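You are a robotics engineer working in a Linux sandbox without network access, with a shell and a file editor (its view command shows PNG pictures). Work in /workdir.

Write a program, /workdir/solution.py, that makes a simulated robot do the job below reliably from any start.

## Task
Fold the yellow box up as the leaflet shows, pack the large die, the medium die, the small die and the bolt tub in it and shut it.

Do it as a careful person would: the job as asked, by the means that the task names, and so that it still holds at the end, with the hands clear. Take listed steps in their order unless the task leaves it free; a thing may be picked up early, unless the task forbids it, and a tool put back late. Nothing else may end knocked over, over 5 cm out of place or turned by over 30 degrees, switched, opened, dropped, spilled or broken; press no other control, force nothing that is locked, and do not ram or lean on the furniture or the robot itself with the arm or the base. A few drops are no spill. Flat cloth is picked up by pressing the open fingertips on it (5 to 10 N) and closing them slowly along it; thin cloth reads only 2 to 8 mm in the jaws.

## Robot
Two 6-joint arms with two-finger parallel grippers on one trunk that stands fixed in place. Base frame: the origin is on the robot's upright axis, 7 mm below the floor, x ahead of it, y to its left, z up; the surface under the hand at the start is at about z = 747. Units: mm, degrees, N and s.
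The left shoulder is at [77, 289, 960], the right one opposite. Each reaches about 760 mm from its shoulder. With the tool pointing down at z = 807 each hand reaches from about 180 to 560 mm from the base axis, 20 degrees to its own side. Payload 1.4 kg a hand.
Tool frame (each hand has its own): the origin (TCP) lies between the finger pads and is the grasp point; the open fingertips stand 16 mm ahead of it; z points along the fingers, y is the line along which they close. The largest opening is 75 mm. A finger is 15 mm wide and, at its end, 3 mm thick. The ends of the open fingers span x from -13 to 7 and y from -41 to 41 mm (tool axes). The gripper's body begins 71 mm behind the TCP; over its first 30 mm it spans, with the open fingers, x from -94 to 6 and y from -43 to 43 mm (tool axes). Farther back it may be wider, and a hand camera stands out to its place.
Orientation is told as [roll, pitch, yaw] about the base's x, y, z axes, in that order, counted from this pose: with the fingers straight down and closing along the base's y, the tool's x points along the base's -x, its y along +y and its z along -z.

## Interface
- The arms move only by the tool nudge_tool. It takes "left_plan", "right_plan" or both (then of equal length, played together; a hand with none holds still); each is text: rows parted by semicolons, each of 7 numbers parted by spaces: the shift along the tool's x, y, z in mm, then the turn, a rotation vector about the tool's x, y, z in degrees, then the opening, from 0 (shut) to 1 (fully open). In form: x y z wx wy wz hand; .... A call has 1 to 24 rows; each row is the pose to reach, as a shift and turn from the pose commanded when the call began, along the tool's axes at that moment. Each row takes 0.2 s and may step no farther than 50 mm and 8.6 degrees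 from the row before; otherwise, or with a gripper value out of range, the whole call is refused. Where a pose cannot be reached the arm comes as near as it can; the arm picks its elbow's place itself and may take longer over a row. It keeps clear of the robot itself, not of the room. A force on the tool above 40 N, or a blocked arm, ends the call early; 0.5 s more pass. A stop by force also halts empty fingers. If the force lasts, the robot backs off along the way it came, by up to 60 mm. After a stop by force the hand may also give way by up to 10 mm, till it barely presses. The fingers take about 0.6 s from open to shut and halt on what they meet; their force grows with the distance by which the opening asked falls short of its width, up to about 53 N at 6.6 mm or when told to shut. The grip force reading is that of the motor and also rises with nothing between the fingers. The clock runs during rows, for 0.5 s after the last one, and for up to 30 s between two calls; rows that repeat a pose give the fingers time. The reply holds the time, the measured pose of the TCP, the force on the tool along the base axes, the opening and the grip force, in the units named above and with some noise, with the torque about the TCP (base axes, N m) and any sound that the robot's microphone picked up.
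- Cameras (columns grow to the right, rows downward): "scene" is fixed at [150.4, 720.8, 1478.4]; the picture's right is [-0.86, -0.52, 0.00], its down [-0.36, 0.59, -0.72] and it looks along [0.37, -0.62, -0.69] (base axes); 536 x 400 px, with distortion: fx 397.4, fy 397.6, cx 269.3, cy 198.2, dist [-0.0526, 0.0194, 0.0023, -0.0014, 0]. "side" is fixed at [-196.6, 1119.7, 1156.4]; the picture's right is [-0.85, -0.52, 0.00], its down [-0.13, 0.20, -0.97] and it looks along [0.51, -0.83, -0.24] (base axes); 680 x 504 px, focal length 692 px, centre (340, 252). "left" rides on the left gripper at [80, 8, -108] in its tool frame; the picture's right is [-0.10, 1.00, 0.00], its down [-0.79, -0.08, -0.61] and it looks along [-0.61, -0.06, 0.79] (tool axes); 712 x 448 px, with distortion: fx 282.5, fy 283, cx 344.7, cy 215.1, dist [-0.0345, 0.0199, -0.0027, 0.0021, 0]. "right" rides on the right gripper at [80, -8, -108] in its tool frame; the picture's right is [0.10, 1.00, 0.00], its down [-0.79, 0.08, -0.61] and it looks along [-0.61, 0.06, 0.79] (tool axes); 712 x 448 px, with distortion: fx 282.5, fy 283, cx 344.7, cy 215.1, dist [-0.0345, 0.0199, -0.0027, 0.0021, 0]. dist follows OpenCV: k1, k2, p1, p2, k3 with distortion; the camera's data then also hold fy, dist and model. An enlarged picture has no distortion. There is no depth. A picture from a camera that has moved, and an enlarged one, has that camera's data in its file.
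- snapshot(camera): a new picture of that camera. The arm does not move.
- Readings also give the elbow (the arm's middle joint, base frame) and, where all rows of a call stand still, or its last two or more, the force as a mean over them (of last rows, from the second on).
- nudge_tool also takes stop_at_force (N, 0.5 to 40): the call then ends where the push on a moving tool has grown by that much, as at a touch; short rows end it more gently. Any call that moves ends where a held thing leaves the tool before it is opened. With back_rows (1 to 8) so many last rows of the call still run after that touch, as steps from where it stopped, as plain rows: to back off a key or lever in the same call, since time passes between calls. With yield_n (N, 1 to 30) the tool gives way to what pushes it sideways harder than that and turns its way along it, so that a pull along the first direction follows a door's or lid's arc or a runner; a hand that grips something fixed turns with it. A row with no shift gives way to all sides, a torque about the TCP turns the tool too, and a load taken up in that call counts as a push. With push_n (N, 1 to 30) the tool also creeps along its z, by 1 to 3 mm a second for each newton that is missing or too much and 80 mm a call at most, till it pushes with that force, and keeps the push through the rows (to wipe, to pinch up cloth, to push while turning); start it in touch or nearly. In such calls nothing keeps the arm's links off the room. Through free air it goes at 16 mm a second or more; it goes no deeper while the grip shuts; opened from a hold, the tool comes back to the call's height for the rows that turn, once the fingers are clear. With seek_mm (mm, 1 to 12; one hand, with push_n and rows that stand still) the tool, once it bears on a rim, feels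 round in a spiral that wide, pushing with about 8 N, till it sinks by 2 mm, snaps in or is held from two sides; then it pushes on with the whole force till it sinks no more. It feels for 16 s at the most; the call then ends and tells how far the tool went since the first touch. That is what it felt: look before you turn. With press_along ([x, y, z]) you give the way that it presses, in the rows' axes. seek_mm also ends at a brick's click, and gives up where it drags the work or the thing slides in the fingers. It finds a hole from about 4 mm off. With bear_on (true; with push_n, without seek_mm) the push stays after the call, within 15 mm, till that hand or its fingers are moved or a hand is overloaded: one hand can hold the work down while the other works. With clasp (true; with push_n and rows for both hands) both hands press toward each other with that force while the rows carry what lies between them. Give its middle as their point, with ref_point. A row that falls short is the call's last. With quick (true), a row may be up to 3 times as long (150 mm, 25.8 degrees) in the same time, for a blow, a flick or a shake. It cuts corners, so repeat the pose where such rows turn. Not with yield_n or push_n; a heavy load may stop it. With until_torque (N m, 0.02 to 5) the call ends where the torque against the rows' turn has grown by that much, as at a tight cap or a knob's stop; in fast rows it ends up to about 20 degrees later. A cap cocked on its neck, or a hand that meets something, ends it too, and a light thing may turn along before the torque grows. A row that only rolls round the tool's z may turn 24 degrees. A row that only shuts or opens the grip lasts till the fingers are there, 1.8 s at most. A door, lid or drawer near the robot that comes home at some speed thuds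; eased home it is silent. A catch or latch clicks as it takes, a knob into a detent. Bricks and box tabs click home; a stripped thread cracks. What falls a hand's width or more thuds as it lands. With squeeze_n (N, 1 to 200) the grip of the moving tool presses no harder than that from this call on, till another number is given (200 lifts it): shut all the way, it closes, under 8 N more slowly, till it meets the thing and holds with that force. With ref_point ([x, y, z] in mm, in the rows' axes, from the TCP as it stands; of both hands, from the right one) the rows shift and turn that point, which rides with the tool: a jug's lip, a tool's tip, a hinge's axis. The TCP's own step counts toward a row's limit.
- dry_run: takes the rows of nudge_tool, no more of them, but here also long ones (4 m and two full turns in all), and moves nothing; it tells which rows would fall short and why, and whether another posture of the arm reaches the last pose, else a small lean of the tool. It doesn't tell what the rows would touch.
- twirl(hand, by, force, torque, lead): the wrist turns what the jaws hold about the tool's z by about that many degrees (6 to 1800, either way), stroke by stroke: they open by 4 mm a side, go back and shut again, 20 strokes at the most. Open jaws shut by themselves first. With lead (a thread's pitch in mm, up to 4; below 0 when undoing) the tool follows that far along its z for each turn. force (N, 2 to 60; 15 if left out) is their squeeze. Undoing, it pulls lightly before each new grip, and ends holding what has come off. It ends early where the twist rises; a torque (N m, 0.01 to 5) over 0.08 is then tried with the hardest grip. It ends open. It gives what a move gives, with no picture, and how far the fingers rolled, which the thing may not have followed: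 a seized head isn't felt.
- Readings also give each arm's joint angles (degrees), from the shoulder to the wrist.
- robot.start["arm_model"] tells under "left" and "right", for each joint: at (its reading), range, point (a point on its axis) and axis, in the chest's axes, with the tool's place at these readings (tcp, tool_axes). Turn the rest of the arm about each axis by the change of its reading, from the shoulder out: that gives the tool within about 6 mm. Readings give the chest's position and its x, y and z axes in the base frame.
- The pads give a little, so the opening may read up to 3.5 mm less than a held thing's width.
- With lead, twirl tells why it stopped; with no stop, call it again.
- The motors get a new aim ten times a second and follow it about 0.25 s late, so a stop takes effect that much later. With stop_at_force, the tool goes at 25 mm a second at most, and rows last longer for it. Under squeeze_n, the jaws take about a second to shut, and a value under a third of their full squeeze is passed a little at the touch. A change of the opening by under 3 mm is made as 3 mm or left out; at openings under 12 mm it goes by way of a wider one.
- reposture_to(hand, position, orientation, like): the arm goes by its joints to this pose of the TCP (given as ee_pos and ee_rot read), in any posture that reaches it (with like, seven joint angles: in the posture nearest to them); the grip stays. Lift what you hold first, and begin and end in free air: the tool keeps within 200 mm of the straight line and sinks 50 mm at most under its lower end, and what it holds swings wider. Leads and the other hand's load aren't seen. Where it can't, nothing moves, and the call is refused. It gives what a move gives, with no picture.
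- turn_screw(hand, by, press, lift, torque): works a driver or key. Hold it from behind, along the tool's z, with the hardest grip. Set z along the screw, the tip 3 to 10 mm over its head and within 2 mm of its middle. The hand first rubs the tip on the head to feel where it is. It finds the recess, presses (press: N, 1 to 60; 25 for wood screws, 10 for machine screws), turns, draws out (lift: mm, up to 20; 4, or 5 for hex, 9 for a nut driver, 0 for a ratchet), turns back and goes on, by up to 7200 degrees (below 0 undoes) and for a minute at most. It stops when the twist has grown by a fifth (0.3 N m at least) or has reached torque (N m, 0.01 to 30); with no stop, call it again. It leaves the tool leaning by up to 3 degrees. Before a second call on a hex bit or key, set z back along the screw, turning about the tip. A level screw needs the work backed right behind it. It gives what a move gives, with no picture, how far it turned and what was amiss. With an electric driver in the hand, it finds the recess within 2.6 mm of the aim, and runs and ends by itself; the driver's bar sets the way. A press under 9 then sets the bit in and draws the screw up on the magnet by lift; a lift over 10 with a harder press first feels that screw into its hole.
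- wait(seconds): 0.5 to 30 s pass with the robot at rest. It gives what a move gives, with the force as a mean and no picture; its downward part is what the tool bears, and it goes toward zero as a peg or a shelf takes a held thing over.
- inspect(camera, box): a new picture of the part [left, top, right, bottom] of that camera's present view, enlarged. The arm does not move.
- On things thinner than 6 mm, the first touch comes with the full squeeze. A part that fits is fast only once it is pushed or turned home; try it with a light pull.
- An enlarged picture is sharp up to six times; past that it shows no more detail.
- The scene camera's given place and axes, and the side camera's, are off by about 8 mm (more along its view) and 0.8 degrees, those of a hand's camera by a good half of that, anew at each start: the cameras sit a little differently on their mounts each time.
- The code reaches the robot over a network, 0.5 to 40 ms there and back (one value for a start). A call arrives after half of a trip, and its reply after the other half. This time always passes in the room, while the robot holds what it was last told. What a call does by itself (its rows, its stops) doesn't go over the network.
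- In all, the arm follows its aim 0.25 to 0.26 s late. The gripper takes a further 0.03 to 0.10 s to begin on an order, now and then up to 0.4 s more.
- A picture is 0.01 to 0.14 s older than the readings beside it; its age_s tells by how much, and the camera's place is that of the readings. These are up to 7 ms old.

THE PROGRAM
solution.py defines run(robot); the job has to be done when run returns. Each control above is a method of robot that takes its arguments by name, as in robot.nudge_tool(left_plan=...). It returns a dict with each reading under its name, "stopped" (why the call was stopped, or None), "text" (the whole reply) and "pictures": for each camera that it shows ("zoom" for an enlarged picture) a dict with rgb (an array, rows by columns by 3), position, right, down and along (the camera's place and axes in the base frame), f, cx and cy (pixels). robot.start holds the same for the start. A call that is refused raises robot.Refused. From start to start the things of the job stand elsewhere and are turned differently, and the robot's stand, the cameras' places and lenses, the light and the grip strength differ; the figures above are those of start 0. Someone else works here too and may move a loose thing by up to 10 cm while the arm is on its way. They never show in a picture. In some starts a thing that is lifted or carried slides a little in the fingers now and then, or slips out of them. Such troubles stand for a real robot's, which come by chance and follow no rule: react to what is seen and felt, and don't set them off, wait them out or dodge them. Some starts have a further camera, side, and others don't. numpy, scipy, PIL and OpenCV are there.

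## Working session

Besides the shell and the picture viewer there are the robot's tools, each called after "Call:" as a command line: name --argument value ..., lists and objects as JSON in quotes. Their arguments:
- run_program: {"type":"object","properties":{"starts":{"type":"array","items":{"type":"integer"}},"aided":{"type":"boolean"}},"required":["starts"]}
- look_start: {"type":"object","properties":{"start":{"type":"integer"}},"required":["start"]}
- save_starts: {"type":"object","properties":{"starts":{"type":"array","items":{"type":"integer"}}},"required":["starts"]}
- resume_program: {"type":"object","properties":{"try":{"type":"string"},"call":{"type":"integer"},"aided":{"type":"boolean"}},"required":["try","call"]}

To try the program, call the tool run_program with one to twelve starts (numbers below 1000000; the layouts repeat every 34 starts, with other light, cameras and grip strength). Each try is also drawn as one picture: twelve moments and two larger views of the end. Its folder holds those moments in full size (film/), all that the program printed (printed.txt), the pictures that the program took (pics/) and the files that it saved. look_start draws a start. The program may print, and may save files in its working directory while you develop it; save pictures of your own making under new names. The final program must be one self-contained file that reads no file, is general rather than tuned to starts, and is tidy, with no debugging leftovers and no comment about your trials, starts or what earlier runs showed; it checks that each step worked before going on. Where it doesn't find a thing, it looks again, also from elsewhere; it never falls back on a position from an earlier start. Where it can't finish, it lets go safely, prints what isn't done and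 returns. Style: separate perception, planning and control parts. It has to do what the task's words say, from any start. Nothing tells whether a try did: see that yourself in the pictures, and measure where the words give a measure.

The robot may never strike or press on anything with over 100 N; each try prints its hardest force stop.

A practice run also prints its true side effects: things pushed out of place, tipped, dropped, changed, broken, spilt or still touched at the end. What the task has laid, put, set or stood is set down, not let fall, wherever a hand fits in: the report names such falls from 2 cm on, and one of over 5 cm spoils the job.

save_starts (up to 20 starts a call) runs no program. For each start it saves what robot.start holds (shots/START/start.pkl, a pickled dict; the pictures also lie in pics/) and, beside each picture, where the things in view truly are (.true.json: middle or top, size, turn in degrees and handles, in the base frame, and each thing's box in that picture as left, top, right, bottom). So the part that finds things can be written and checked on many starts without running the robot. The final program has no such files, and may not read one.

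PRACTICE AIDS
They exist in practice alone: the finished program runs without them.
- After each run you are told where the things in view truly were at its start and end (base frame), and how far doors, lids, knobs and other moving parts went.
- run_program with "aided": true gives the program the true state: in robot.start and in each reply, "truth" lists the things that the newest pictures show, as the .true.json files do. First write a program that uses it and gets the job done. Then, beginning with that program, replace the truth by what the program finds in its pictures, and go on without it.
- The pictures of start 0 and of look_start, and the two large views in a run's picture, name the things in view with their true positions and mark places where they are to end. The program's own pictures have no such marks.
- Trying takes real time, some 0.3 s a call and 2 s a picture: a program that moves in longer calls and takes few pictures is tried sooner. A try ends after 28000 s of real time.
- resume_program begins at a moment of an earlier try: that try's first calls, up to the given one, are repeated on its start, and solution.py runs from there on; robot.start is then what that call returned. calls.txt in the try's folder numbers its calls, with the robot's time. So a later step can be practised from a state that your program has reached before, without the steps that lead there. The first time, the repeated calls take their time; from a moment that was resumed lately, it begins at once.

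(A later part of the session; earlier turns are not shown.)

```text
truly, at the start (base frame, mm): yellow box middle [395.0, 254.0, 741.0], turned -3.0 degrees; large die middle [540.0, -135.0, 756.0], turned 143.0 degrees; yellow box inside top [395.0, 255.0, 743.0], turned -3.0 degrees; medium die middle [334.0, 40.0, 755.0], turned 6.0 degrees; small die middle [411.0, -119.0, 754.0], turned -93.0 degrees; bolt tub middle [296.0, -226.0, 755.0], turned 148.0 degrees; yellow box left front ear middle [279.0, 162.0, 741.0], turned to -0.0 degrees (shut 90.0, open 0.0); yellow box wall top middle [388.0, 131.0, 741.0], turned to 0.0 degrees (shut 90.0, open 0.0); yellow box inner wall middle [387.0, 104.0, 741.0], turned to 0.0 degrees (shut 90.0, open 0.0); yellow box front wall middle [390.0, 158.0, 741.0], turned to -0.0 degrees (shut 90.0, open 0.0); yellow box left side middle [284.0, 260.0, 741.0], turned to -0.0 degrees (shut 90.0, open 0.0); yellow box right front ear middle [500.0, 150.0, 741.0], turned to -0.0 degrees (shut 90.0, open 0.0); yellow box left back ear middle [290.0, 355.0, 741.0], turned to 0.0 degrees (shut 90.0, open 0.0); yellow box right side middle [505.0, 248.0, 741.0], turned to 0.0 degrees (shut 90.0, open 0.0); yellow box back wall middle [400.0, 349.0, 741.0], turned to -0.0 degrees (shut 90.0, open 0.0); yellow box right back ear middle [510.0, 343.0, 741.0], turned to 0.0 degrees (shut 90.0, open 0.0)
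truly, at the end (base frame, mm): yellow box middle [339.0, 266.0, 741.0], turned -38.0 degrees; large die middle [540.0, -135.0, 756.0], turned 143.0 degrees; yellow box inside top [340.0, 267.0, 743.0], turned -38.0 degrees; medium die middle [334.0, 40.0, 755.0], turned 6.0 degrees; small die middle [411.0, -119.0, 754.0], turned -93.0 degrees; bolt tub middle [296.0, -226.0, 755.0], turned 148.0 degrees; yellow box left back ear middle [326.0, 363.0, 773.0], turned to 88.6 degrees (shut 90.0, open 0.0); yellow box left side middle [264.0, 324.0, 764.0], turned to 69.2 degrees (shut 90.0, open 0.0); yellow box left front ear middle [242.0, 251.0, 774.0], turned to 83.4 degrees (shut 90.0, open 0.0); yellow box left lid wing middle [376.0, 477.0, 741.0], turned to 0.1 degrees (shut 90.0, open 0.0); yellow box back wall middle [398.0, 342.0, 741.0], turned to 0.0 degrees (shut 90.0, open 0.0); yellow box right back ear middle [434.0, 278.0, 772.0], turned to 91.6 degrees (shut 90.0, open 0.0); yellow box lid middle [453.0, 413.0, 741.0], turned to -0.0 degrees (shut 90.0, open 0.0); yellow box front wall middle [281.0, 190.0, 742.0], turned to 1.0 degrees (shut 90.0, open 0.0); yellow box right front ear middle [347.0, 168.0, 772.0], turned to 81.1 degrees (shut 90.0, open 0.0); yellow box right side middle [413.0, 209.0, 764.0], turned to 74.0 degrees (shut 90.0, open 0.0)
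truly, parts that move: yellow box left front ear turns from 90 (shut) to 0 (open) degrees: -0 at the start, -8.3 to 159.9 on the way, 83.4 at the end; yellow box wall top turns from 90 (shut) to 0 (open) degrees: 0 at the start, -0.8 to 2.2 on the way, -0.7 at the end; yellow box inner wall turns from 90 (shut) to 0 (open) degrees: 0 at the start, -0.5 to 4.2 on the way, -0.5 at the end; yellow box front wall turns from 90 (shut) to 0 (open) degrees: -0 at the start, -8.7 to 2.1 on the way, 1 at the end; yellow box left side turns from 90 (shut) to 0 (open) degrees: -0 at the start, -0 to 138.5 on the way, 69.2 at the end; yellow box right front ear turns from 90 (shut) to 0 (open) degrees: -0 at the start, -12.2 to 150.2 on the way, 81.1 at the end; yellow box left back ear turns from 90 (shut) to 0 (open) degrees: 0 at the start, -8.3 to 163.6 on the way, 88.6 at the end; yellow box right side turns from 90 (shut) to 0 (open) degrees: 0 at the start, 0 to 142.6 on the way, 74 at the end
Trying again: the right hand falls 39 mm short of its path
Trying again: right hand out of reach, approached as far as the arm can row 3 (row 3: the arm would meet the robot's body; s
Trying again: right hand out of reach, approached as far as the arm can row 4 (row 4: the arm would meet the robot's body; s
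Trying again: the right hand falls 32 mm short of its path
Trying again: the right hand falls 6 mm short of its path
Trying again: right hand out of reach, approached as far as the arm can row 4 (row 4: the arm would meet the robot's body; s
Trying again: right hand out of reach, approached as far as the arm can row 3 (row 3: the arm would meet the robot's body; s
Trying again: right hand out of reach, approached as far as the arm can row 4 (row 4: the arm would meet the robot's body; s
Not done: folding the box, packing the box, shutting the box (the front does not fold)

start 693: the program ran to its end; ended at 1761 s after 792 calls; force stops 0; side effects: none; picture: runs/162_start693/film.png
truly, at the start (base frame, mm): yellow box middle [417.0, 155.0, 733.0], turned 13.0 degrees; large die middle [668.0, -132.0, 748.0], turned 3.0 degrees; yellow box inside top [417.0, 157.0, 734.0], turned 13.0 degrees; medium die middle [345.0, -42.0, 746.0], turned -28.0 degrees; small die middle [493.0, -58.0, 745.0], turned 35.0 degrees; bolt tub middle [525.0, -204.0, 747.0], turned 76.0 degrees; yellow box left side middle [310.0, 130.0, 733.0], turned to 0.0 degrees (shut 90.0, open 0.0); yellow box left back ear middle [288.0, 223.0, 733.0], turned to 0.0 degrees (shut 90.0, open 0.0); yellow box left front ear middle [331.0, 36.0, 733.0], turned to -0.0 degrees (shut 90.0, open 0.0); yellow box back wall middle [396.0, 249.0, 733.0], turned to -0.0 degrees (shut 90.0, open 0.0); yellow box front wall middle [439.0, 62.0, 733.0], turned to -0.0 degrees (shut 90.0, open 0.0); yellow box left lid wing middle [278.0, 317.0, 733.0], turned to 0.0 degrees (shut 90.0, open 0.0); yellow box wall top middle [445.0, 35.0, 733.0], turned to -0.0 degrees (shut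 90.0, open 0.0); yellow box lid middle [376.0, 337.0, 733.0], turned to -0.0 degrees (shut 90.0, open 0.0); yellow box inner wall middle [451.0, 9.0, 733.0], turned to 0.0 degrees (shut 90.0, open 0.0); yellow box right side middle [525.0, 180.0, 733.0], turned to 0.0 degrees (shut 90.0, open 0.0)
truly, at the end (base frame, mm): yellow box middle [340.0, 103.0, 733.0], turned -10.0 degrees; large die middle [378.0, 120.0, 751.0], turned 44.0 degrees; yellow box inside top [340.0, 105.0, 734.0], turned -10.0 degrees; medium die middle [308.0, 136.0, 749.0], turned -78.0 degrees; small die middle [371.0, 72.0, 748.0], turned 105.0 degrees; bolt tub middle [299.0, 84.0, 750.0], turned 158.0 degrees; yellow box left back ear middle [293.0, 181.0, 757.0], turned to 89.9 degrees (shut 90.0, open 0.0); caddy middle [483.0, 678.0, 744.0], turned -91.0 degrees; yellow box back wall middle [353.0, 174.0, 757.0], turned to 87.6 degrees (shut 90.0, open 0.0); yellow box left lid wing middle [262.0, 122.0, 760.0], turned to 96.3 degrees (shut 90.0, open 0.0); yellow box left side middle [255.0, 118.0, 757.0], turned to 90.1 degrees (shut 90.0, open 0.0); yellow box right back ear middle [411.0, 159.0, 757.0], turned to 89.9 degrees (shut 90.0, open 0.0); yellow box lid middle [341.0, 110.0, 778.0], turned to 95.2 degrees (shut 90.0, open 0.0)
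truly, parts that move: yellow box left side turns from 90 (shut) to 0 (open) degrees: 0 at the start, 0 to 142.1 on the way, 90.1 at the end; yellow box left back ear turns from 90 (shut) to 0 (open) degrees: 0 at the start, -15.6 to 164.3 on the way, 89.9 at the end; yellow box left front ear turns from 90 (shut) to 0 (open) degrees: -0 at the start, -15.6 to 159.3 on the way, 89.6 at the end; yellow box back wall turns from 90 (shut) to 0 (open) degrees: -0 at the start, -0.9 to 90.7 on the way, 87.6 at the end; yellow box front wall turns from 90 (shut) to 0 (open) degrees: -0 at the start, -5.9 to 90.9 on the way, 89.4 at the end; yellow box left lid wing turns from 90 (shut) to 0 (open) degrees: 0 at the start, 0 to 164 on the way, 96.3 at the end; yellow box wall top turns from 90 (shut) to 0 (open) degrees: -0 at the start, -0.2 to 96.1 on the way, 85.7 at the end; yellow box lid turns from 90 (shut) to 0 (open) degrees: -0 at the start, -1.2 to 95.2 on the way, 95.2 at the end
The box is folded, packed and shut.

start 695: the program ran to its end; ended at 1699 s after 735 calls; force stops 0; side effects: medium die was let fall 4 cm into its place; picture: runs/162_start695/film.png
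truly, at the start (base frame, mm): yellow box middle [523.0, 274.0, 744.0], turned 31.0 degrees; large die middle [581.0, -31.0, 759.0], turned 170.0 degrees; yellow box inside top [522.0, 275.0, 746.0], turned 31.0 degrees; medium die middle [512.0, 8.0, 758.0], turned -153.0 degrees; small die middle [642.0, 41.0, 757.0], turned 154.0 degrees; bolt tub middle [646.0, -70.0, 758.0], turned 177.0 degrees; yellow box left back ear middle [379.0, 298.0, 744.0], turned to 0.0 degrees (shut 90.0, open 0.0); yellow box left side middle [429.0, 217.0, 744.0], turned to 0.0 degrees (shut 90.0, open 0.0); yellow box left lid wing middle [339.0, 384.0, 744.0], turned to 0.0 degrees (shut 90.0, open 0.0); yellow box left front ear middle [479.0, 133.0, 744.0], turned to -0.0 degrees (shut 90.0, open 0.0); yellow box back wall middle [474.0, 356.0, 744.0], turned to -0.0 degrees (shut 90.0, open 0.0); yellow box lid middle [427.0, 433.0, 744.0], turned to -0.0 degrees (shut 90.0, open 0.0); yellow box front wall middle [573.0, 192.0, 744.0], turned to -0.0 degrees (shut 90.0, open 0.0); yellow box lid flap middle [382.0, 507.0, 744.0], turned to 0.0 degrees (shut 90.0, open 0.0); yellow box wall top middle [587.0, 169.0, 744.0], turned to -0.0 degrees (shut 90.0, open 0.0); yellow box inner wall middle [601.0, 146.0, 744.0], turned to -0.0 degrees (shut 90.0, open 0.0)
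truly, at the end (base frame, mm): yellow box middle [491.0, -19.0, 783.0], turned 1.0 degrees; large die middle [581.0, -31.0, 759.0], turned 170.0 degrees; yellow box inside top [491.0, -17.0, 783.0], turned 1.0 degrees; medium die middle [480.0, -88.0, 758.0], turned 165.0 degrees; small die middle [642.0, 41.0, 757.0], turned 154.0 degrees; bolt tub middle [646.0, -70.0, 758.0], turned 177.0 degrees; yellow box left lid wing middle [407.0, 157.0, 763.0], turned to 94.8 degrees (shut 90.0, open 0.0); yellow box lid flap middle [486.0, 233.0, 761.0], turned to 56.9 degrees (shut 90.0, open 0.0); yellow box left front ear middle [436.0, -65.0, 839.0], turned to 89.6 degrees (shut 90.0, open 0.0); yellow box lid middle [488.0, 156.0, 745.0], turned to -1.0 degrees (shut 90.0, open 0.0); yellow box front wall middle [492.0, -67.0, 842.0], turned to 89.4 degrees (shut 90.0, open 0.0); yellow box inner wall middle [492.0, -61.0, 838.0], turned to 89.4 degrees (shut 90.0, open 0.0); yellow box wall top middle [492.0, -51.0, 860.0], turned to 89.7 degrees (shut 90.0, open 0.0)
truly, parts that move: yellow box left back ear turns from 90 (shut) to 0 (open) degrees: 0 at the start, -21.6 to 164.1 on the way, 89.7 at the end; yellow box left side turns from 90 (shut) to 0 (open) degrees: 0 at the start, 0 to 145.2 on the way, 91.5 at the end; yellow box left lid wing turns from 90 (shut) to 0 (open) degrees: 0 at the start, 0 to 162 on the way, 94.8 at the end; yellow box left front ear turns from 90 (shut) to 0 (open) degrees: -0 at the start, -20.9 to 159.9 on the way, 89.6 at the end; yellow box back wall turns from 90 (shut) to 0 (open) degrees: -0 at the start, -1.7 to 43.9 on the way, 33.2 at the end; yellow box lid turns from 90 (shut) to 0 (open) degrees: -0 at the start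, -1.6 to 14.6 on the way, -1 at the end; yellow box front wall turns from 90 (shut) to 0 (open) degrees: -0 at the start, -7.1 to 91.5 on the way, 89.4 at the end; yellow box lid flap turns from 90 (shut) to 0 (open) degrees: 0 at the start, 0 to 106 on the way, 56.9 at the end
Trying again: something is in the right hand's way
Not done: packing the box, shutting the box (the box is not to be seen on the table)

start 696: the program ran to its end; ended at 1870 s after 843 calls; force stops 2, the hardest at 60 N; side effects: none; picture: runs/162_start696/film.png
truly, at the start (base frame, mm): yellow box middle [480.0, 136.0, 743.0], turned 22.0 degrees; large die middle [538.0, -173.0, 758.0], turned 32.0 degrees; yellow box inside top [479.0, 137.0, 745.0], turned 22.0 degrees; medium die middle [655.0, -109.0, 757.0], turned -105.0 degrees; small die middle [435.0, -94.0, 756.0], turned 44.0 degrees; bolt tub middle [553.0, -85.0, 757.0], turned -140.0 degrees; yellow box left back ear middle [342.0, 183.0, 743.0], turned to 0.0 degrees (shut 90.0, open 0.0); yellow box left side middle [377.0, 95.0, 743.0], turned to -0.0 degrees (shut 90.0, open 0.0); yellow box left front ear middle [413.0, 4.0, 743.0], turned to -0.0 degrees (shut 90.0, open 0.0); yellow box left lid wing middle [317.0, 275.0, 743.0], turned to 0.0 degrees (shut 90.0, open 0.0); yellow box inner wall middle [536.0, -4.0, 743.0], turned to -0.0 degrees (shut 90.0, open 0.0); yellow box back wall middle [445.0, 225.0, 743.0], turned to -0.0 degrees (shut 90.0, open 0.0); yellow box wall top middle [526.0, 21.0, 743.0], turned to -0.0 degrees (shut 90.0, open 0.0); yellow box front wall middle [515.0, 47.0, 743.0], turned to -0.0 degrees (shut 90.0, open 0.0); yellow box lid middle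 [411.0, 309.0, 743.0], turned to -0.0 degrees (shut 90.0, open 0.0); yellow box lid flap middle [380.0, 389.0, 743.0], turned to 0.0 degrees (shut 90.0, open 0.0)
truly, at the end (base frame, mm): yellow box middle [413.0, 37.0, 743.0], turned 0.0 degrees; large die middle [375.0, 65.0, 761.0], turned -128.0 degrees; yellow box inside top [413.0, 39.0, 745.0], turned 0.0 degrees; medium die middle [454.0, 70.0, 760.0], turned -84.0 degrees; small die middle [452.0, 14.0, 759.0], turned 123.0 degrees; bolt tub middle [378.0, 10.0, 760.0], turned -53.0 degrees; caddy middle [504.0, 707.0, 755.0], turned -85.0 degrees; yellow box left front ear middle [356.0, -31.0, 767.0], turned to 89.6 degrees (shut 90.0, open 0.0); yellow box wall top middle [413.0, -31.0, 791.0], turned to 91.9 degrees (shut 90.0, open 0.0); yellow box front wall middle [413.0, -35.0, 767.0], turned to 89.4 degrees (shut 90.0, open 0.0); yellow box inner wall middle [413.0, -28.0, 767.0], turned to 87.2 degrees (shut 90.0, open 0.0); yellow box lid flap middle [413.0, -23.0, 767.0], turned to 85.2 degrees (shut 90.0, open 0.0)
truly, parts that move: yellow box left back ear turns from 90 (shut) to 0 (open) degrees: 0 at the start, -27.6 to 164.8 on the way, 90 at the end; yellow box left side turns from 90 (shut) to 0 (open) degrees: -0 at the start, -0 to 147.2 on the way, 89.9 at the end; yellow box left front ear turns from 90 (shut) to 0 (open) degrees: -0 at the start, -27.6 to 159.1 on the way, 89.6 at the end; yellow box left lid wing turns from 90 (shut) to 0 (open) degrees: 0 at the start, 0 to 159.6 on the way, 92 at the end; yellow box inner wall turns from 90 (shut) to 0 (open) degrees: -0 at the start, -0.3 to 100.1 on the way, 87.2 at the end; yellow box back wall turns from 90 (shut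) to 0 (open) degrees: -0 at the start, -1.2 to 90.6 on the way, 87.6 at the end; yellow box wall top turns from 90 (shut) to 0 (open) degrees: -0 at the start, -0.4 to 96.8 on the way, 91.9 at the end; yellow box front wall turns from 90 (shut) to 0 (open) degrees: -0 at the start, -6.1 to 90.5 on the way, 89.4 at the end
Trying again: stopped in row 24 (left hand): the force on the tool passed its limit at 44 N (the readings are from after the
Trying again: stopped in row 2 (left hand): the force on the tool passed its limit at 60 N (the readings are from after the 
The box is folded, packed and shut.

start 697: the program ran to its end; ended at 1687 s after 842 calls; force stops 0; side effects: none; picture: runs/162_start697/film.png
truly, at the start (base frame, mm): yellow box middle [513.0, 164.0, 743.0], turned 16.0 degrees; large die middle [590.0, -175.0, 758.0], turned 0.0 degrees; yellow box inside top [513.0, 165.0, 744.0], turned 16.0 degrees; medium die middle [452.0, -169.0, 756.0], turned -93.0 degrees; small die middle [339.0, -41.0, 755.0], turned 27.0 degrees; bolt tub middle [511.0, -126.0, 757.0], turned 94.0 degrees; yellow box left side middle [407.0, 133.0, 743.0], turned to 0.0 degrees (shut 90.0, open 0.0); yellow box left front ear middle [434.0, 39.0, 743.0], turned to -0.0 degrees (shut 90.0, open 0.0); yellow box left back ear middle [380.0, 224.0, 743.0], turned to 0.0 degrees (shut 90.0, open 0.0); yellow box left lid wing middle [364.0, 317.0, 743.0], turned to 0.0 degrees (shut 90.0, open 0.0); yellow box front wall middle [540.0, 72.0, 743.0], turned to -0.0 degrees (shut 90.0, open 0.0); yellow box back wall middle [486.0, 256.0, 743.0], turned to -0.0 degrees (shut 90.0, open 0.0); yellow box wall top middle [547.0, 45.0, 743.0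], turned to -0.0 degrees (shut 90.0, open 0.0); yellow box inner wall middle [555.0, 19.0, 743.0], turned to 0.0 degrees (shut 90.0, open 0.0); yellow box lid middle [461.0, 342.0, 743.0], turned to -0.0 degrees (shut 90.0, open 0.0); yellow box right side middle [619.0, 194.0, 743.0], turned to 0.0 degrees (shut 90.0, open 0.0)
truly, at the end (base frame, mm): yellow box middle [458.0, -23.0, 743.0], turned 10.0 degrees; large die middle [483.0, 4.0, 761.0], turned 69.0 degrees; yellow box inside top [457.0, -22.0, 744.0], turned 10.0 degrees; medium die middle [416.0, -1.0, 759.0], turned -73.0 degrees; small die middle [421.0, -52.0, 758.0], turned 116.0 degrees; bolt tub middle [503.0, -44.0, 760.0], turned 104.0 degrees; yellow box left front ear middle [412.0, -100.0, 767.0], turned to 89.6 degrees (shut 90.0, open 0.0); yellow box wall top middle [469.0, -91.0, 791.0], turned to 90.9 degrees (shut 90.0, open 0.0); yellow box left back ear middle [387.0, 34.0, 767.0], turned to 89.9 degrees (shut 90.0, open 0.0); yellow box left side middle [372.0, -38.0, 767.0], turned to 89.8 degrees (shut 90.0, open 0.0); yellow box front wall middle [469.0, -94.0, 767.0], turned to 89.4 degrees (shut 90.0, open 0.0); yellow box inner wall middle [468.0, -87.0, 767.0], turned to 88.2 degrees (shut 90.0, open 0.0); yellow box left lid wing middle [378.0, -32.0, 770.0], turned to 96.5 degrees (shut 90.0, open 0.0); yellow box lid flap middle [468.0, -83.0, 766.0], turned to 85.1 degrees (shut 90.0, open 0.0)
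truly, parts that move: yellow box left side turns from 90 (shut) to 0 (open) degrees: 0 at the start, 0 to 145.2 on the way, 89.8 at the end; yellow box left front ear turns from 90 (shut) to 0 (open) degrees: -0 at the start, -23.2 to 159.4 on the way, 89.6 at the end; yellow box left back ear turns from 90 (shut) to 0 (open) degrees: 0 at the start, -23.3 to 164.6 on the way, 89.9 at the end; yellow box left lid wing turns from 90 (shut) to 0 (open) degrees: 0 at the start, 0 to 162.1 on the way, 96.5 at the end; yellow box front wall turns from 90 (shut) to 0 (open) degrees: -0 at the start, -8.9 to 91.7 on the way, 89.4 at the end; yellow box back wall turns from 90 (shut) to 0 (open) degrees: -0 at the start, -1.5 to 90.6 on the way, 87.6 at the end; yellow box wall top turns from 90 (shut) to 0 (open) degrees: -0 at the start, -0.3 to 97.7 on the way, 90.9 at the end; yellow box inner wall turns from 90 (shut) to 0 (open) degrees: 0 at the start, 0 to 103.1 on the way, 88.2 at the end
The box is folded, packed and shut.

start 698: the program ran to its end; ended at 1938 s after 981 calls; force stops 2, the hardest at 48 N; side effects: none; picture: runs/162_start698/film.png
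truly, at the start (base frame, mm): yellow box middle [355.0, 148.0, 736.0], turned 47.0 degrees; large die middle [649.0, 32.0, 751.0], turned -70.0 degrees; yellow box inside top [353.0, 150.0, 738.0], turned 47.0 degrees; medium die middle [337.0, -116.0, 750.0], turned -81.0 degrees; small die middle [467.0, -157.0, 749.0], turned 137.0 degrees; bolt tub middle [489.0, -19.0, 750.0], turned 4.0 degrees; yellow box left front ear middle [351.0, 1.0, 736.0], turned to -0.0 degrees (shut 90.0, open 0.0); yellow box back wall middle [284.0, 214.0, 736.0], turned to -0.0 degrees (shut 90.0, open 0.0); yellow box left side middle [279.0, 67.0, 736.0], turned to 0.0 degrees (shut 90.0, open 0.0); yellow box left back ear middle [210.0, 132.0, 736.0], turned to 0.0 degrees (shut 90.0, open 0.0); yellow box lid middle [218.0, 275.0, 736.0], turned to -0.0 degrees (shut 90.0, open 0.0); yellow box front wall middle [425.0, 83.0, 736.0], turned to -0.0 degrees (shut 90.0, open 0.0); yellow box right side middle [430.0, 230.0, 736.0], turned to 0.0 degrees (shut 90.0, open 0.0); yellow box right back ear middle [360.0, 294.0, 736.0], turned to 0.0 degrees (shut 90.0, open 0.0); yellow box left lid wing middle [148.0, 204.0, 736.0], turned to 0.0 degrees (shut 90.0, open 0.0); yellow box inner wall middle [465.0, 47.0, 736.0], turned to 0.0 degrees (shut 90.0, open 0.0)
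truly, at the end (base frame, mm): yellow box middle [372.0, 38.0, 736.0], turned 19.0 degrees; large die middle [392.0, 78.0, 754.0], turned -21.0 degrees; yellow box inside top [371.0, 39.0, 738.0], turned 19.0 degrees; medium die middle [326.0, 52.0, 753.0], turned -70.0 degrees; small die middle [413.0, 28.0, 752.0], turned -112.0 degrees; bolt tub middle [341.0, 7.0, 753.0], turned -137.0 degrees; die box leaflet middle [511.0, 359.0, 868.0], turned -51.0 degrees; caddy middle [-14.0, 561.0, 748.0], turned -51.0 degrees; yellow box back wall middle [349.0, 106.0, 761.0], turned to 87.6 degrees (shut 90.0, open 0.0); yellow box left back ear middle [293.0, 83.0, 761.0], turned to 89.7 degrees (shut 90.0, open 0.0); yellow box right back ear middle [406.0, 122.0, 760.0], turned to 89.4 degrees (shut 90.0, open 0.0); yellow box lid middle [370.0, 44.0, 781.0], turned to 95.2 degrees (shut 90.0, open 0.0); yellow box left front ear middle [340.0, -46.0, 761.0], turned to 89.6 degrees (shut 90.0, open 0.0); yellow box left lid wing middle [294.0, 16.0, 763.0], turned to 93.3 degrees (shut 90.0, open 0.0); yellow box right lid wing middle [445.0, 68.0, 763.0], turned to 99.8 degrees (shut 90.0, open 0.0); yellow box left side middle [290.0, 10.0, 761.0], turned to 89.7 degrees (shut 90.0, open 0.0)
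truly, parts that move: yellow box left front ear turns from 90 (shut) to 0 (open) degrees: -0 at the start, -25.8 to 159 on the way, 89.6 at the end; yellow box back wall turns from 90 (shut) to 0 (open) degrees: -0 at the start, -1.1 to 90.8 on the way, 87.6 at the end; yellow box left side turns from 90 (shut) to 0 (open) degrees: 0 at the start, 0 to 147.9 on the way, 89.7 at the end; yellow box left back ear turns from 90 (shut) to 0 (open) degrees: 0 at the start, -25.9 to 165.3 on the way, 89.7 at the end; yellow box lid turns from 90 (shut) to 0 (open) degrees: -0 at the start, -0.2 to 95.2 on the way, 95.2 at the end; yellow box front wall turns from 90 (shut) to 0 (open) degrees: -0 at the start, -7.3 to 90.5 on the way, 89.4 at the end; yellow box right side turns from 90 (shut) to 0 (open) degrees: 0 at the start, 0 to 148.6 on the way, 90 at the end; yellow box right back ear turns from 90 (shut) to 0 (open) degrees: 0 at the start, -27.8 to 164.2 on the way, 89.4 at the end
Trying again: the right hand falls 12 mm short of its path
Trying again: stopped in row 15 (left hand): the force on the tool passed its limit at 40 N (the readings are from after the
The box is folded, packed and shut.
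```

```bash
cd /workdir && for r in runs/162*; do echo $r; grep -E "PRINT|Error" $r/dev.txt | tail -7 | cut -c7-120; done
```

```text
runs/162_start680
#908 The box is folded, packed and shut.
runs/162_start685
#778 The box is folded, packed and shut.
runs/162_start687
#902 The box is folded, packed and shut.
runs/162_start689
#166 Trying again: stopped in row 22 (left hand): the force on the tool passed its limit at 40 N (the readings are
#851 The box is folded, packed and shut.
runs/162_start690
#836 The box is folded, packed and shut.
runs/162_start691
#839 Trying again: the large die is not where it was
#874 Not done: packing the box, shutting the box (the box is not to be seen on the table)
runs/162_start692
#574 Trying again: right hand out of reach, approached as far as the arm can row 4 (row 4: the arm would meet the 
#631 Trying again: the right hand falls 32 mm short of its path
#684 Trying again: the right hand falls 6 mm short of its path
#761 Trying again: right hand out of reach, approached as far as the arm can row 4 (row 4: the arm would meet the 
#909 Trying again: right hand out of reach, approached as far as the arm can row 3 (row 3: the arm would meet the 
#965 Trying again: right hand out of reach, approached as far as the arm can row 4 (row 4: the arm would meet the 
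#994 Not done: folding the box, packing the box, shutting the box (the front does not fold)
runs/162_start693
#790 The box is folded, packed and shut.
runs/162_start695
#697 Trying again: something is in the right hand's way
#730 Not done: packing the box, shutting the box (the box is not to be seen on the table)
runs/162_start696
#528 Trying again: stopped in row 24 (left hand): the force on the tool passed its limit at 44 N (the readings are
#559 Trying again: stopped in row 2 (left hand): the force on the tool passed its limit at 60 N (the readings are 
#841 The box is folded, packed and shut.
runs/162_start697
#840 The box is folded, packed and shut.
runs/162_start698
#279 Trying again: the right hand falls 12 mm short of its path
#512 Trying again: stopped in row 15 (left hand): the force on the tool passed its limit at 40 N (the readings are
#979 The box is folded, packed and shut.
```

```bash
cd /workdir; tail -34 runs/162_start691/dev.txt | cut -c1-170; echo; tail -26 runs/162_start695/dev.txt | cut -c1-170; echo; grep -v "find#" runs/162_start692/dev.txt | sed -n '/ front r/,$p' | head -24 | cut -c1-330
```

```text
   move#767 m R (614,-62)>(509,11) tilt 30 cost 16
   spot#769 medium die shift [ 2.4 -1.9 -2.4] like 0.75 err 4
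   settle#780 r [6.5, 6.6, 1.0]
   spot#784 medium die shift [ 1.5 -3. ] like 0.91 err 1
  see#786 (363,0,69)  agree 0.48/139 moved 141/28 POSE OFF 45.0/0.1
#786 t=1657 pack -
   find#788 1 ['s2', 'l2', 'm2', 'b2']
   find#790 2 ['s2', 'l2', 'm3', 'b2']
   find#792 3 ['l2', 's7', 'm2', 'b8']
   find#794 4 ['l3', 's7', 'm3', 'b3']
#794 t=1678 carry r to (370,-60,20)
  see#807 (371,-60,21)  agree 0.43/176 TRUE fbe=89 SEEN fbe=85 POSE OFF 41.5/1.2
#807 t=1702 pack -
   move#807 l R (550,-126)>(396,-21) tilt 0 cost 1
   spot#811 large die shift [-1.5 -3.9 -1.8] like 0.89 err 7
   spot#821 large die shift [ 15. -14.] like 0.09 err 73T89
   find#823 1 ['s2', 'm2', 'l9T93', 'b2']
   find#825 2 ['s2', 'm2', 'l10T93', 'b2']
   find#828 3 ['s2', 'm1', 'l10T93', 'b2']
   find#831 4 ['m1', 's4', 'l45T77', 'b5']
  see#833 (326,-140,-17)  agree 0.37/121 moved 92/38 TRUE back=22 SEEN back=34 POSE OFF 6.3/0.9 tilt 8
#833 t=1754 pack -
   move#833 l R (329,-8)>(369,-124) tilt 58 cost 84
   settle#838 r [5.7, 6.1, 4.9, 4.0, 2.2]
   spot#839 large die shift [ -4.4 -17.    0.3] like 0.25 err 53T75
PRINT #839 Trying again: the large die is not where it was
  see#852 (256,-26,-8) back=58 lid=50 agree 0.03/10 moved 134/9 TRUE back=22 lid=7 SEEN back=58 lid=50 POSE OFF 53.1/10.9 tilt 22
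  examined#852 front=90 top=90 inner=90 back=58 lid=50 ns=90 nfe=90 nbe=92 nw=94 fs=90 ffe=90 fbe=85 fw=91
  see#862 (309,-16,-6) back=48 lid=86 agree 0.08/39 moved 23/26 TRUE back=22 lid=7 flap=64 SEEN back=48 lid=86 flap=53 POSE OFF 59.7/12.9 tilt 22
  examined#862 front=90 top=90 inner=90 back=48 lid=86 flap=53 ns=90 nfe=90 nbe=93 nw=92 fs=90 ffe=90 fbe=85 fw=91
  see#872 (293,-23,-21) back=63 lid=59 agree 0.13/66 moved 28/40 TRUE back=22 lid=7 flap=64 SEEN back=63 lid=59 flap=0 POSE OFF 48.2/2.5 tilt 22
  examined#872 front=90 top=90 inner=90 back=63 lid=59 ns=90 nfe=90 nbe=93 nw=94 fs=90 ffe=90 fbe=84 fw=91
PRINT #874 Not done: packing the box, shutting the box (the box is not to be seen on the table)
END #878 t=1893 wall 2342

  see#649 (449,159,21)  agree 0.86/369
   find#651 1 ['s2', 'l2', 'm2', 'b2']
   find#653 2 ['l4', 'm3', 's8', 'b4']
#653 t=1416/1783 back l (0, 1, 0) pin [ 45. -10.] tilt 40
  see#660 (449,160,21)  agree 0.87/194
   pushed#663 tip [ -1.1  45.9 146.3] dev [-1.1  4.  -3.8] op 0.0 lid=15 nw=95 fw=98
  see#667 (450,159,21) back=35 lid=5 agree 0.78/115 TRUE lid=0 SEEN lid=5
  see#676 (450,48,52) back=37 lid=86 agree 0.07/28 moved 111/31 TRUE lid=0 flap=57 fw=98 SEEN lid=86 flap=52 fw=92 POSE OFF 47.1/16.7
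  examined#676 front=90 top=90 inner=90 back=37 lid=86 flap=52 ns=90 nfe=90 nbe=90 nw=98 fs=90 ffe=90 fbe=92 fw=92
  see#684 (468,91,35) back=36 lid=2 agree 0.76/532 moved 32/26
  examined#684 front=90 top=90 inner=90 back=36 flap=61 ns=90 nfe=90 nbe=91 nw=95 fs=90 ffe=90 fbe=91 fw=98 WAS flap=57
#684 t=1530 pack -
   find#686 1 ['s2', 'l2', 'b2']
   find#688 2 ['l3', 's7', 'm3', 'b4']
   move#688 m R (518,10)>(498,-78) tilt 20 cost 14
   spot#690 medium die shift [-1.9  3.5 -1.4] like 0.85 err 4
   settle#697 r [9.6, 9.2, 10.1]
PRINT #697 Trying again: something is in the right hand's way
  see#710 (495,-60,63) back=61 lid=47 agree 0.13/37 moved 153/28 TRUE back=31 lid=-2 SEEN back=61 lid=47 POSE OFF 41.0/66.8 tilt 30
  examined#710 front=90 top=90 inner=90 back=61 lid=47 flap=58 ns=90 nfe=90 nbe=91 nw=95 fs=90 ffe=90 fbe=92 fw=98
  see#720 (454,-61,80) back=47 lid=16 agree 0.08/38 moved 26/0 TRUE back=33 lid=-1 SEEN back=47 lid=16 POSE OFF 64.9/78.3 tilt 32
  examined#720 front=90 top=90 inner=90 back=47 lid=16 flap=61 ns=90 nfe=90 nbe=91 nw=95 fs=90 ffe=90 fbe=91 fw=99
  see#728 (505,92,169) back=21 lid=71 agree 0.14/91 moved 23/49 TRUE back=33 lid=-1 flap=57 nw=95 SEEN back=21 lid=71 flap=68 nw=80 POSE OFF 107.0/167.1 tilt 32
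  examined#728 front=90 top=90 inner=90 back=21 lid=71 flap=68 ns=90 nfe=90 nbe=91 nw=80 fs=90 ffe=90 fbe=92 fw=101
PRINT #730 Not done: packing the box, shutting the box (the box is not to be seen on the table)
END #735 t=1699 wall 2192

#407 t=817/985 front r (0, 1, 0) pin [ 0. 42.] tilt 20
   settle#412 l [5.6, 5.7, 4.0, 1.7]
  see#415 (385,239,-20)  agree 0.89/501
PRINT #420 Trying again: the right hand falls 39 mm short of its path
  see#436 (384,239,-20)  agree 0.86/1044
  examined#436 ns=73 nfe=83 nbe=89 fs=80 ffe=82 fbe=91
#461 t=945 carry l to (340,260,-40)
  see#472 (338,260,-39)  agree 0.88/674
#472 t=966/1130 front r (15, -1, -20) pin [ 0. 42.] tilt 20
  see#480 (338,260,-39)  agree 0.93/466
  see#491 (338,260,-39) front=0 roll=-1 agree 0.93/530
#492 t=1008/1174 front r (15, -1, -20) pin [ 0. 42.] tilt 20
  see#500 (339,260,-39)  agree 0.88/340
  see#511 (339,259,-39) front=1 roll=-2 agree 0.92/540
#512 t=1042/1212 front r (15, -1, -10) pin [ 0. 42.] tilt 20
  see#518 (339,259,-39)  agree 0.88/333
PRINT #521 Trying again: right hand out of reach, approached as far as the arm can row 3 (row 3: the arm would meet the robot's body; short by 5.0 mm and 2.0 degrees)
  see#537 (339,259,-39)  agree 0.90/943
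  examined#537 ns=73 nfe=83 nbe=89 fs=78 ffe=81 fbe=92
#562 t=1141/1311 front r (15, -1, -10) pin [ 0. 42.] tilt 20
  see#570 (339,259,-39)  agree 0.93/468
PRINT #574 Trying again: right hand out of reach, approached as far as the arm can row 4 (row 4: the arm would meet the robot's body; short by 15.0 mm and 3.0 degrees)
  see#590 (339,259,-40)  agree 0.87/997
  examined#590 ns=73 nfe=83 nbe=89 fs=77 ffe=82 fbe=92
```

```bash
cd /workdir && cat src/plan.py
```

```text
# ====================================================================================================
# Planning: free routes, ways to make each move, and places for the box and the items
# ====================================================================================================

def all_attitudes():
    """Tool orientations, upright or tilted up to 40 degrees any way, and their tilts."""
    tilts = [(0, 0)] + list(product((10, 20, 30, 40), range(0, 360, 30)))
    R = [rot([-sind(way), cosd(way), 0], tilt) @ rot("z", heading) @ TOOL_DOWN
         for tilt, way in tilts for heading in range(0, 360, 15)]
    return np.array(R), np.repeat([tilt for tilt, _ in tilts], 24)


ATTITUDES, TILTS = all_attitudes()
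JOINT_STEPS = np.array([4.0, 4.5, 4.5, 6.5, 6.5, 7.5])


def shortfall(value, least, scale):
    """A cost that is nil down to the least value wanted and grows steeply below it."""
    return (np.maximum(least - value, 0) / scale) ** 4


def strain(arm, q):
    """Cost of postures near a joint's limit or with the arm stretched out."""
    slack = arm.slack(q)
    return shortfall(slack, 13, 5) + 100 * (slack < 3) + (np.maximum(60 - q[..., 2], 0) / 15) ** 2


def crowding(room, arm, q, opening):
    """Cost of postures near the trunk or the things on the table."""
    balls = arm_balls(arm, q, opening)
    trunk = np.minimum(trunk_clearance(balls), trunk_clearance(arm_balls(arm, q, opening, as_read=True)))
    return shortfall(trunk, 24, 10) + shortfall(room.clearance(balls), 16, 7)


def raised(arm, T, level):
    """Motor angles with the fingertips raised to a level, and drawn in if the reach asks for it."""
    T = above(T, max(0, level - tip_of(T)[2]))
    inward = unit((arm.chain.points[0] - T[:3, 3]) * [1, 1, 0])
    q = arm.angles(np.array([pose(p=inward * pull) @ T for pull in range(0, 160, 10)]))
    return np.clip(q[(arm.slack(q) > 4).argmax()], arm.chain.low + 2, arm.chain.high - 2)


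def detours(room, arm, goal, end):
    """Lists of postures by which to go to a goal, the most direct first: over the top, swinging drawn in, or round the trunk."""
    for height in (0, 75, 110, 160, 240):
        first, last = (raised(arm, T, room.level + height) for T in (arm.aim, goal))
        yield [arm.q_aim, first, last, end]
        if height > 100:
            middle = arm.pose_at((first + last) / 2)
            rounds = [raised(arm, pose(p=(0, arm.side * aside, 0)) @ middle, room.level + height) for aside in (90, 170)]
            for via in [np.r_[last[0], first[1:]], np.r_[first[0], last[1:]], *rounds]:
                yield [arm.q_aim, first, via, last, end]


def route(room, box, arm, other, goal, opening, carried=0.0):
    """Motor angles, row by row, that take a hand through free air to a pose, and by how much (mm) they lack room.

    No more room is asked for than the start and the goal have; to the box, more the farther the hand is from them.
    As its panels may stand otherwise than they were seen, the box is given a wide berth where that can be had."""
    end = arm.solve(goal)[0]
    best = (np.inf, None, None)
    for stops in detours(room, arm, goal, end):
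        rows = np.vstack([np.linspace(a, b, int(np.ceil(np.max(np.abs(b - a) / JOINT_STEPS) - 0.02)) + 1)[1:]
                          for a, b in zip(stops, stops[1:])] + [end])
        q = np.vstack([arm.q_aim, rows])
        centres, radii = balls = arm_balls(arm, q, opening)
        gaps = np.array([box.clearance(balls) - carried, room.clearance(balls) - carried, trunk_clearance(balls),
                         (centres[..., 2] - radii).min(1) - room.level,
                         arm_clearance(arm, q, opening, other, other.q_aim, other.opening)])
        from_ends = np.linalg.norm(centres[:, 0] - centres[[0, -1], None, 0], axis=-1)
        gain = np.multiply.outer([0.25, 0, 0, 0, 0], np.maximum(from_ends - 30, 0))
        possible = (gaps[:, [0, -1], None] - 3 + gain).min(1)
        lack = (np.minimum([[18], [22], [25], [25], [55]], possible) - gaps).max()
        cost = max(lack, 0) + max((np.minimum(possible[0], 50) - gaps[0]).max(), 0) / 5
        if cost < best[0]:
            best = (cost, rows, lack)
        if lack <= 0 and cost < 1:
            break
    return best[1:]


def in_hand_view(arm, poses, points):
    """For tool poses, how large each point looks to the hand camera: nil where the fingers or the frame hide it."""
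    cameras = poses @ arm.mount
    local = (points - cameras[..., None, :3, 3]) @ cameras[..., :3, :3]
    depth = np.maximum(local[..., 2], 1)
    across, down = np.abs(local[..., 0]) / depth, local[..., 1] / depth
    return ((across < 1.15) & (down > -0.7) & (down < np.clip(across - 0.5, 0, 0.6))) * 200 / np.linalg.norm(local, axis=-1)


def lookouts(room, box, arm, other, points, heights=(80, 130), count=150):
    """Free postures from which the hand camera has the best view of some points, the best first."""
    tips = np.array(list(product(range(240, 600, 40), arm.side * np.arange(-280, 480, 40), room.level + np.array(heights))))
    tips = tips[np.argsort(np.linalg.norm(tips - points.mean(0), axis=1))[:90 * len(heights)]]
    poses = poses_of(ATTITUDES[TILTS <= 30][::5, None], tips).reshape(-1, 4, 4)
    q = arm.angles(poses)
    easy = strain(arm, q) < 0.3
    q = q[easy][np.argsort(-in_hand_view(arm, poses[easy], points).sum(1))[:4 * count]]
    free = (trunk_clearance(arm_balls(arm, q, JAWS)) > 40) & (room.clearance(arm_balls(arm, q, JAWS)) > 35)
    free &= box.clearance(arm_balls(arm, q, JAWS)) > 22
    return q[free & (arm_clearance(arm, q, JAWS, other, other.q_aim, other.opening) > 70)][:count]


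def spread_out(postures, count, start):
    """A few postures that differ most from each other, in an order that is quick to go through."""
    picked = [postures[0]]
    while len(picked) < count:
        gaps = np.linalg.norm((postures[:, None] - picked) * [2, 1.5, 1, 1, 1.5, 0.6], axis=-1)
        picked.append(postures[gaps.min(1).argmax()])
    tour = [start]
    while picked:
        tour.append(picked.pop(int(np.argmin([np.abs((q - tour[-1]) / JOINT_STEPS).max() for q in picked]))))
    return tour[1:]


def resting_pose(room, box, arm, eyes):
    """A pose to the arm's own side in which it hides little of the work from the fixed cameras."""
    tips = np.array(list(product((230, 280, 330, 380), arm.side * np.arange(400, 660, 50), [room.level + 190])))
    attitudes = np.array([rot("z", arm.side * heading) @ TOOL_DOWN for heading in (0, 40, 80)])
    poses = poses_of(attitudes[:, None], tips).reshape(-1, 4, 4)
    q = arm.angles(poses)
    centres, radii = arm_balls(arm, q, JAWS)
    cost = strain(arm, q) + crowding(room, arm, q, JAWS) + np.abs(poses[:, 1, 3]) / 1500
    work = apply(box.pose, list(product((-130, 0, 130), (-300, -150, -70, 70, 150, 280), [20])))
    for eye, weight in zip(eyes, (2, 0.7)):
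        aside = np.linalg.norm(np.cross(centres[..., None, :] - eye, unit(work - eye)), axis=-1)
        cost = cost + weight * (aside < radii[:, None]).any(1).mean(1)
    return poses[cost.argmin()]
```

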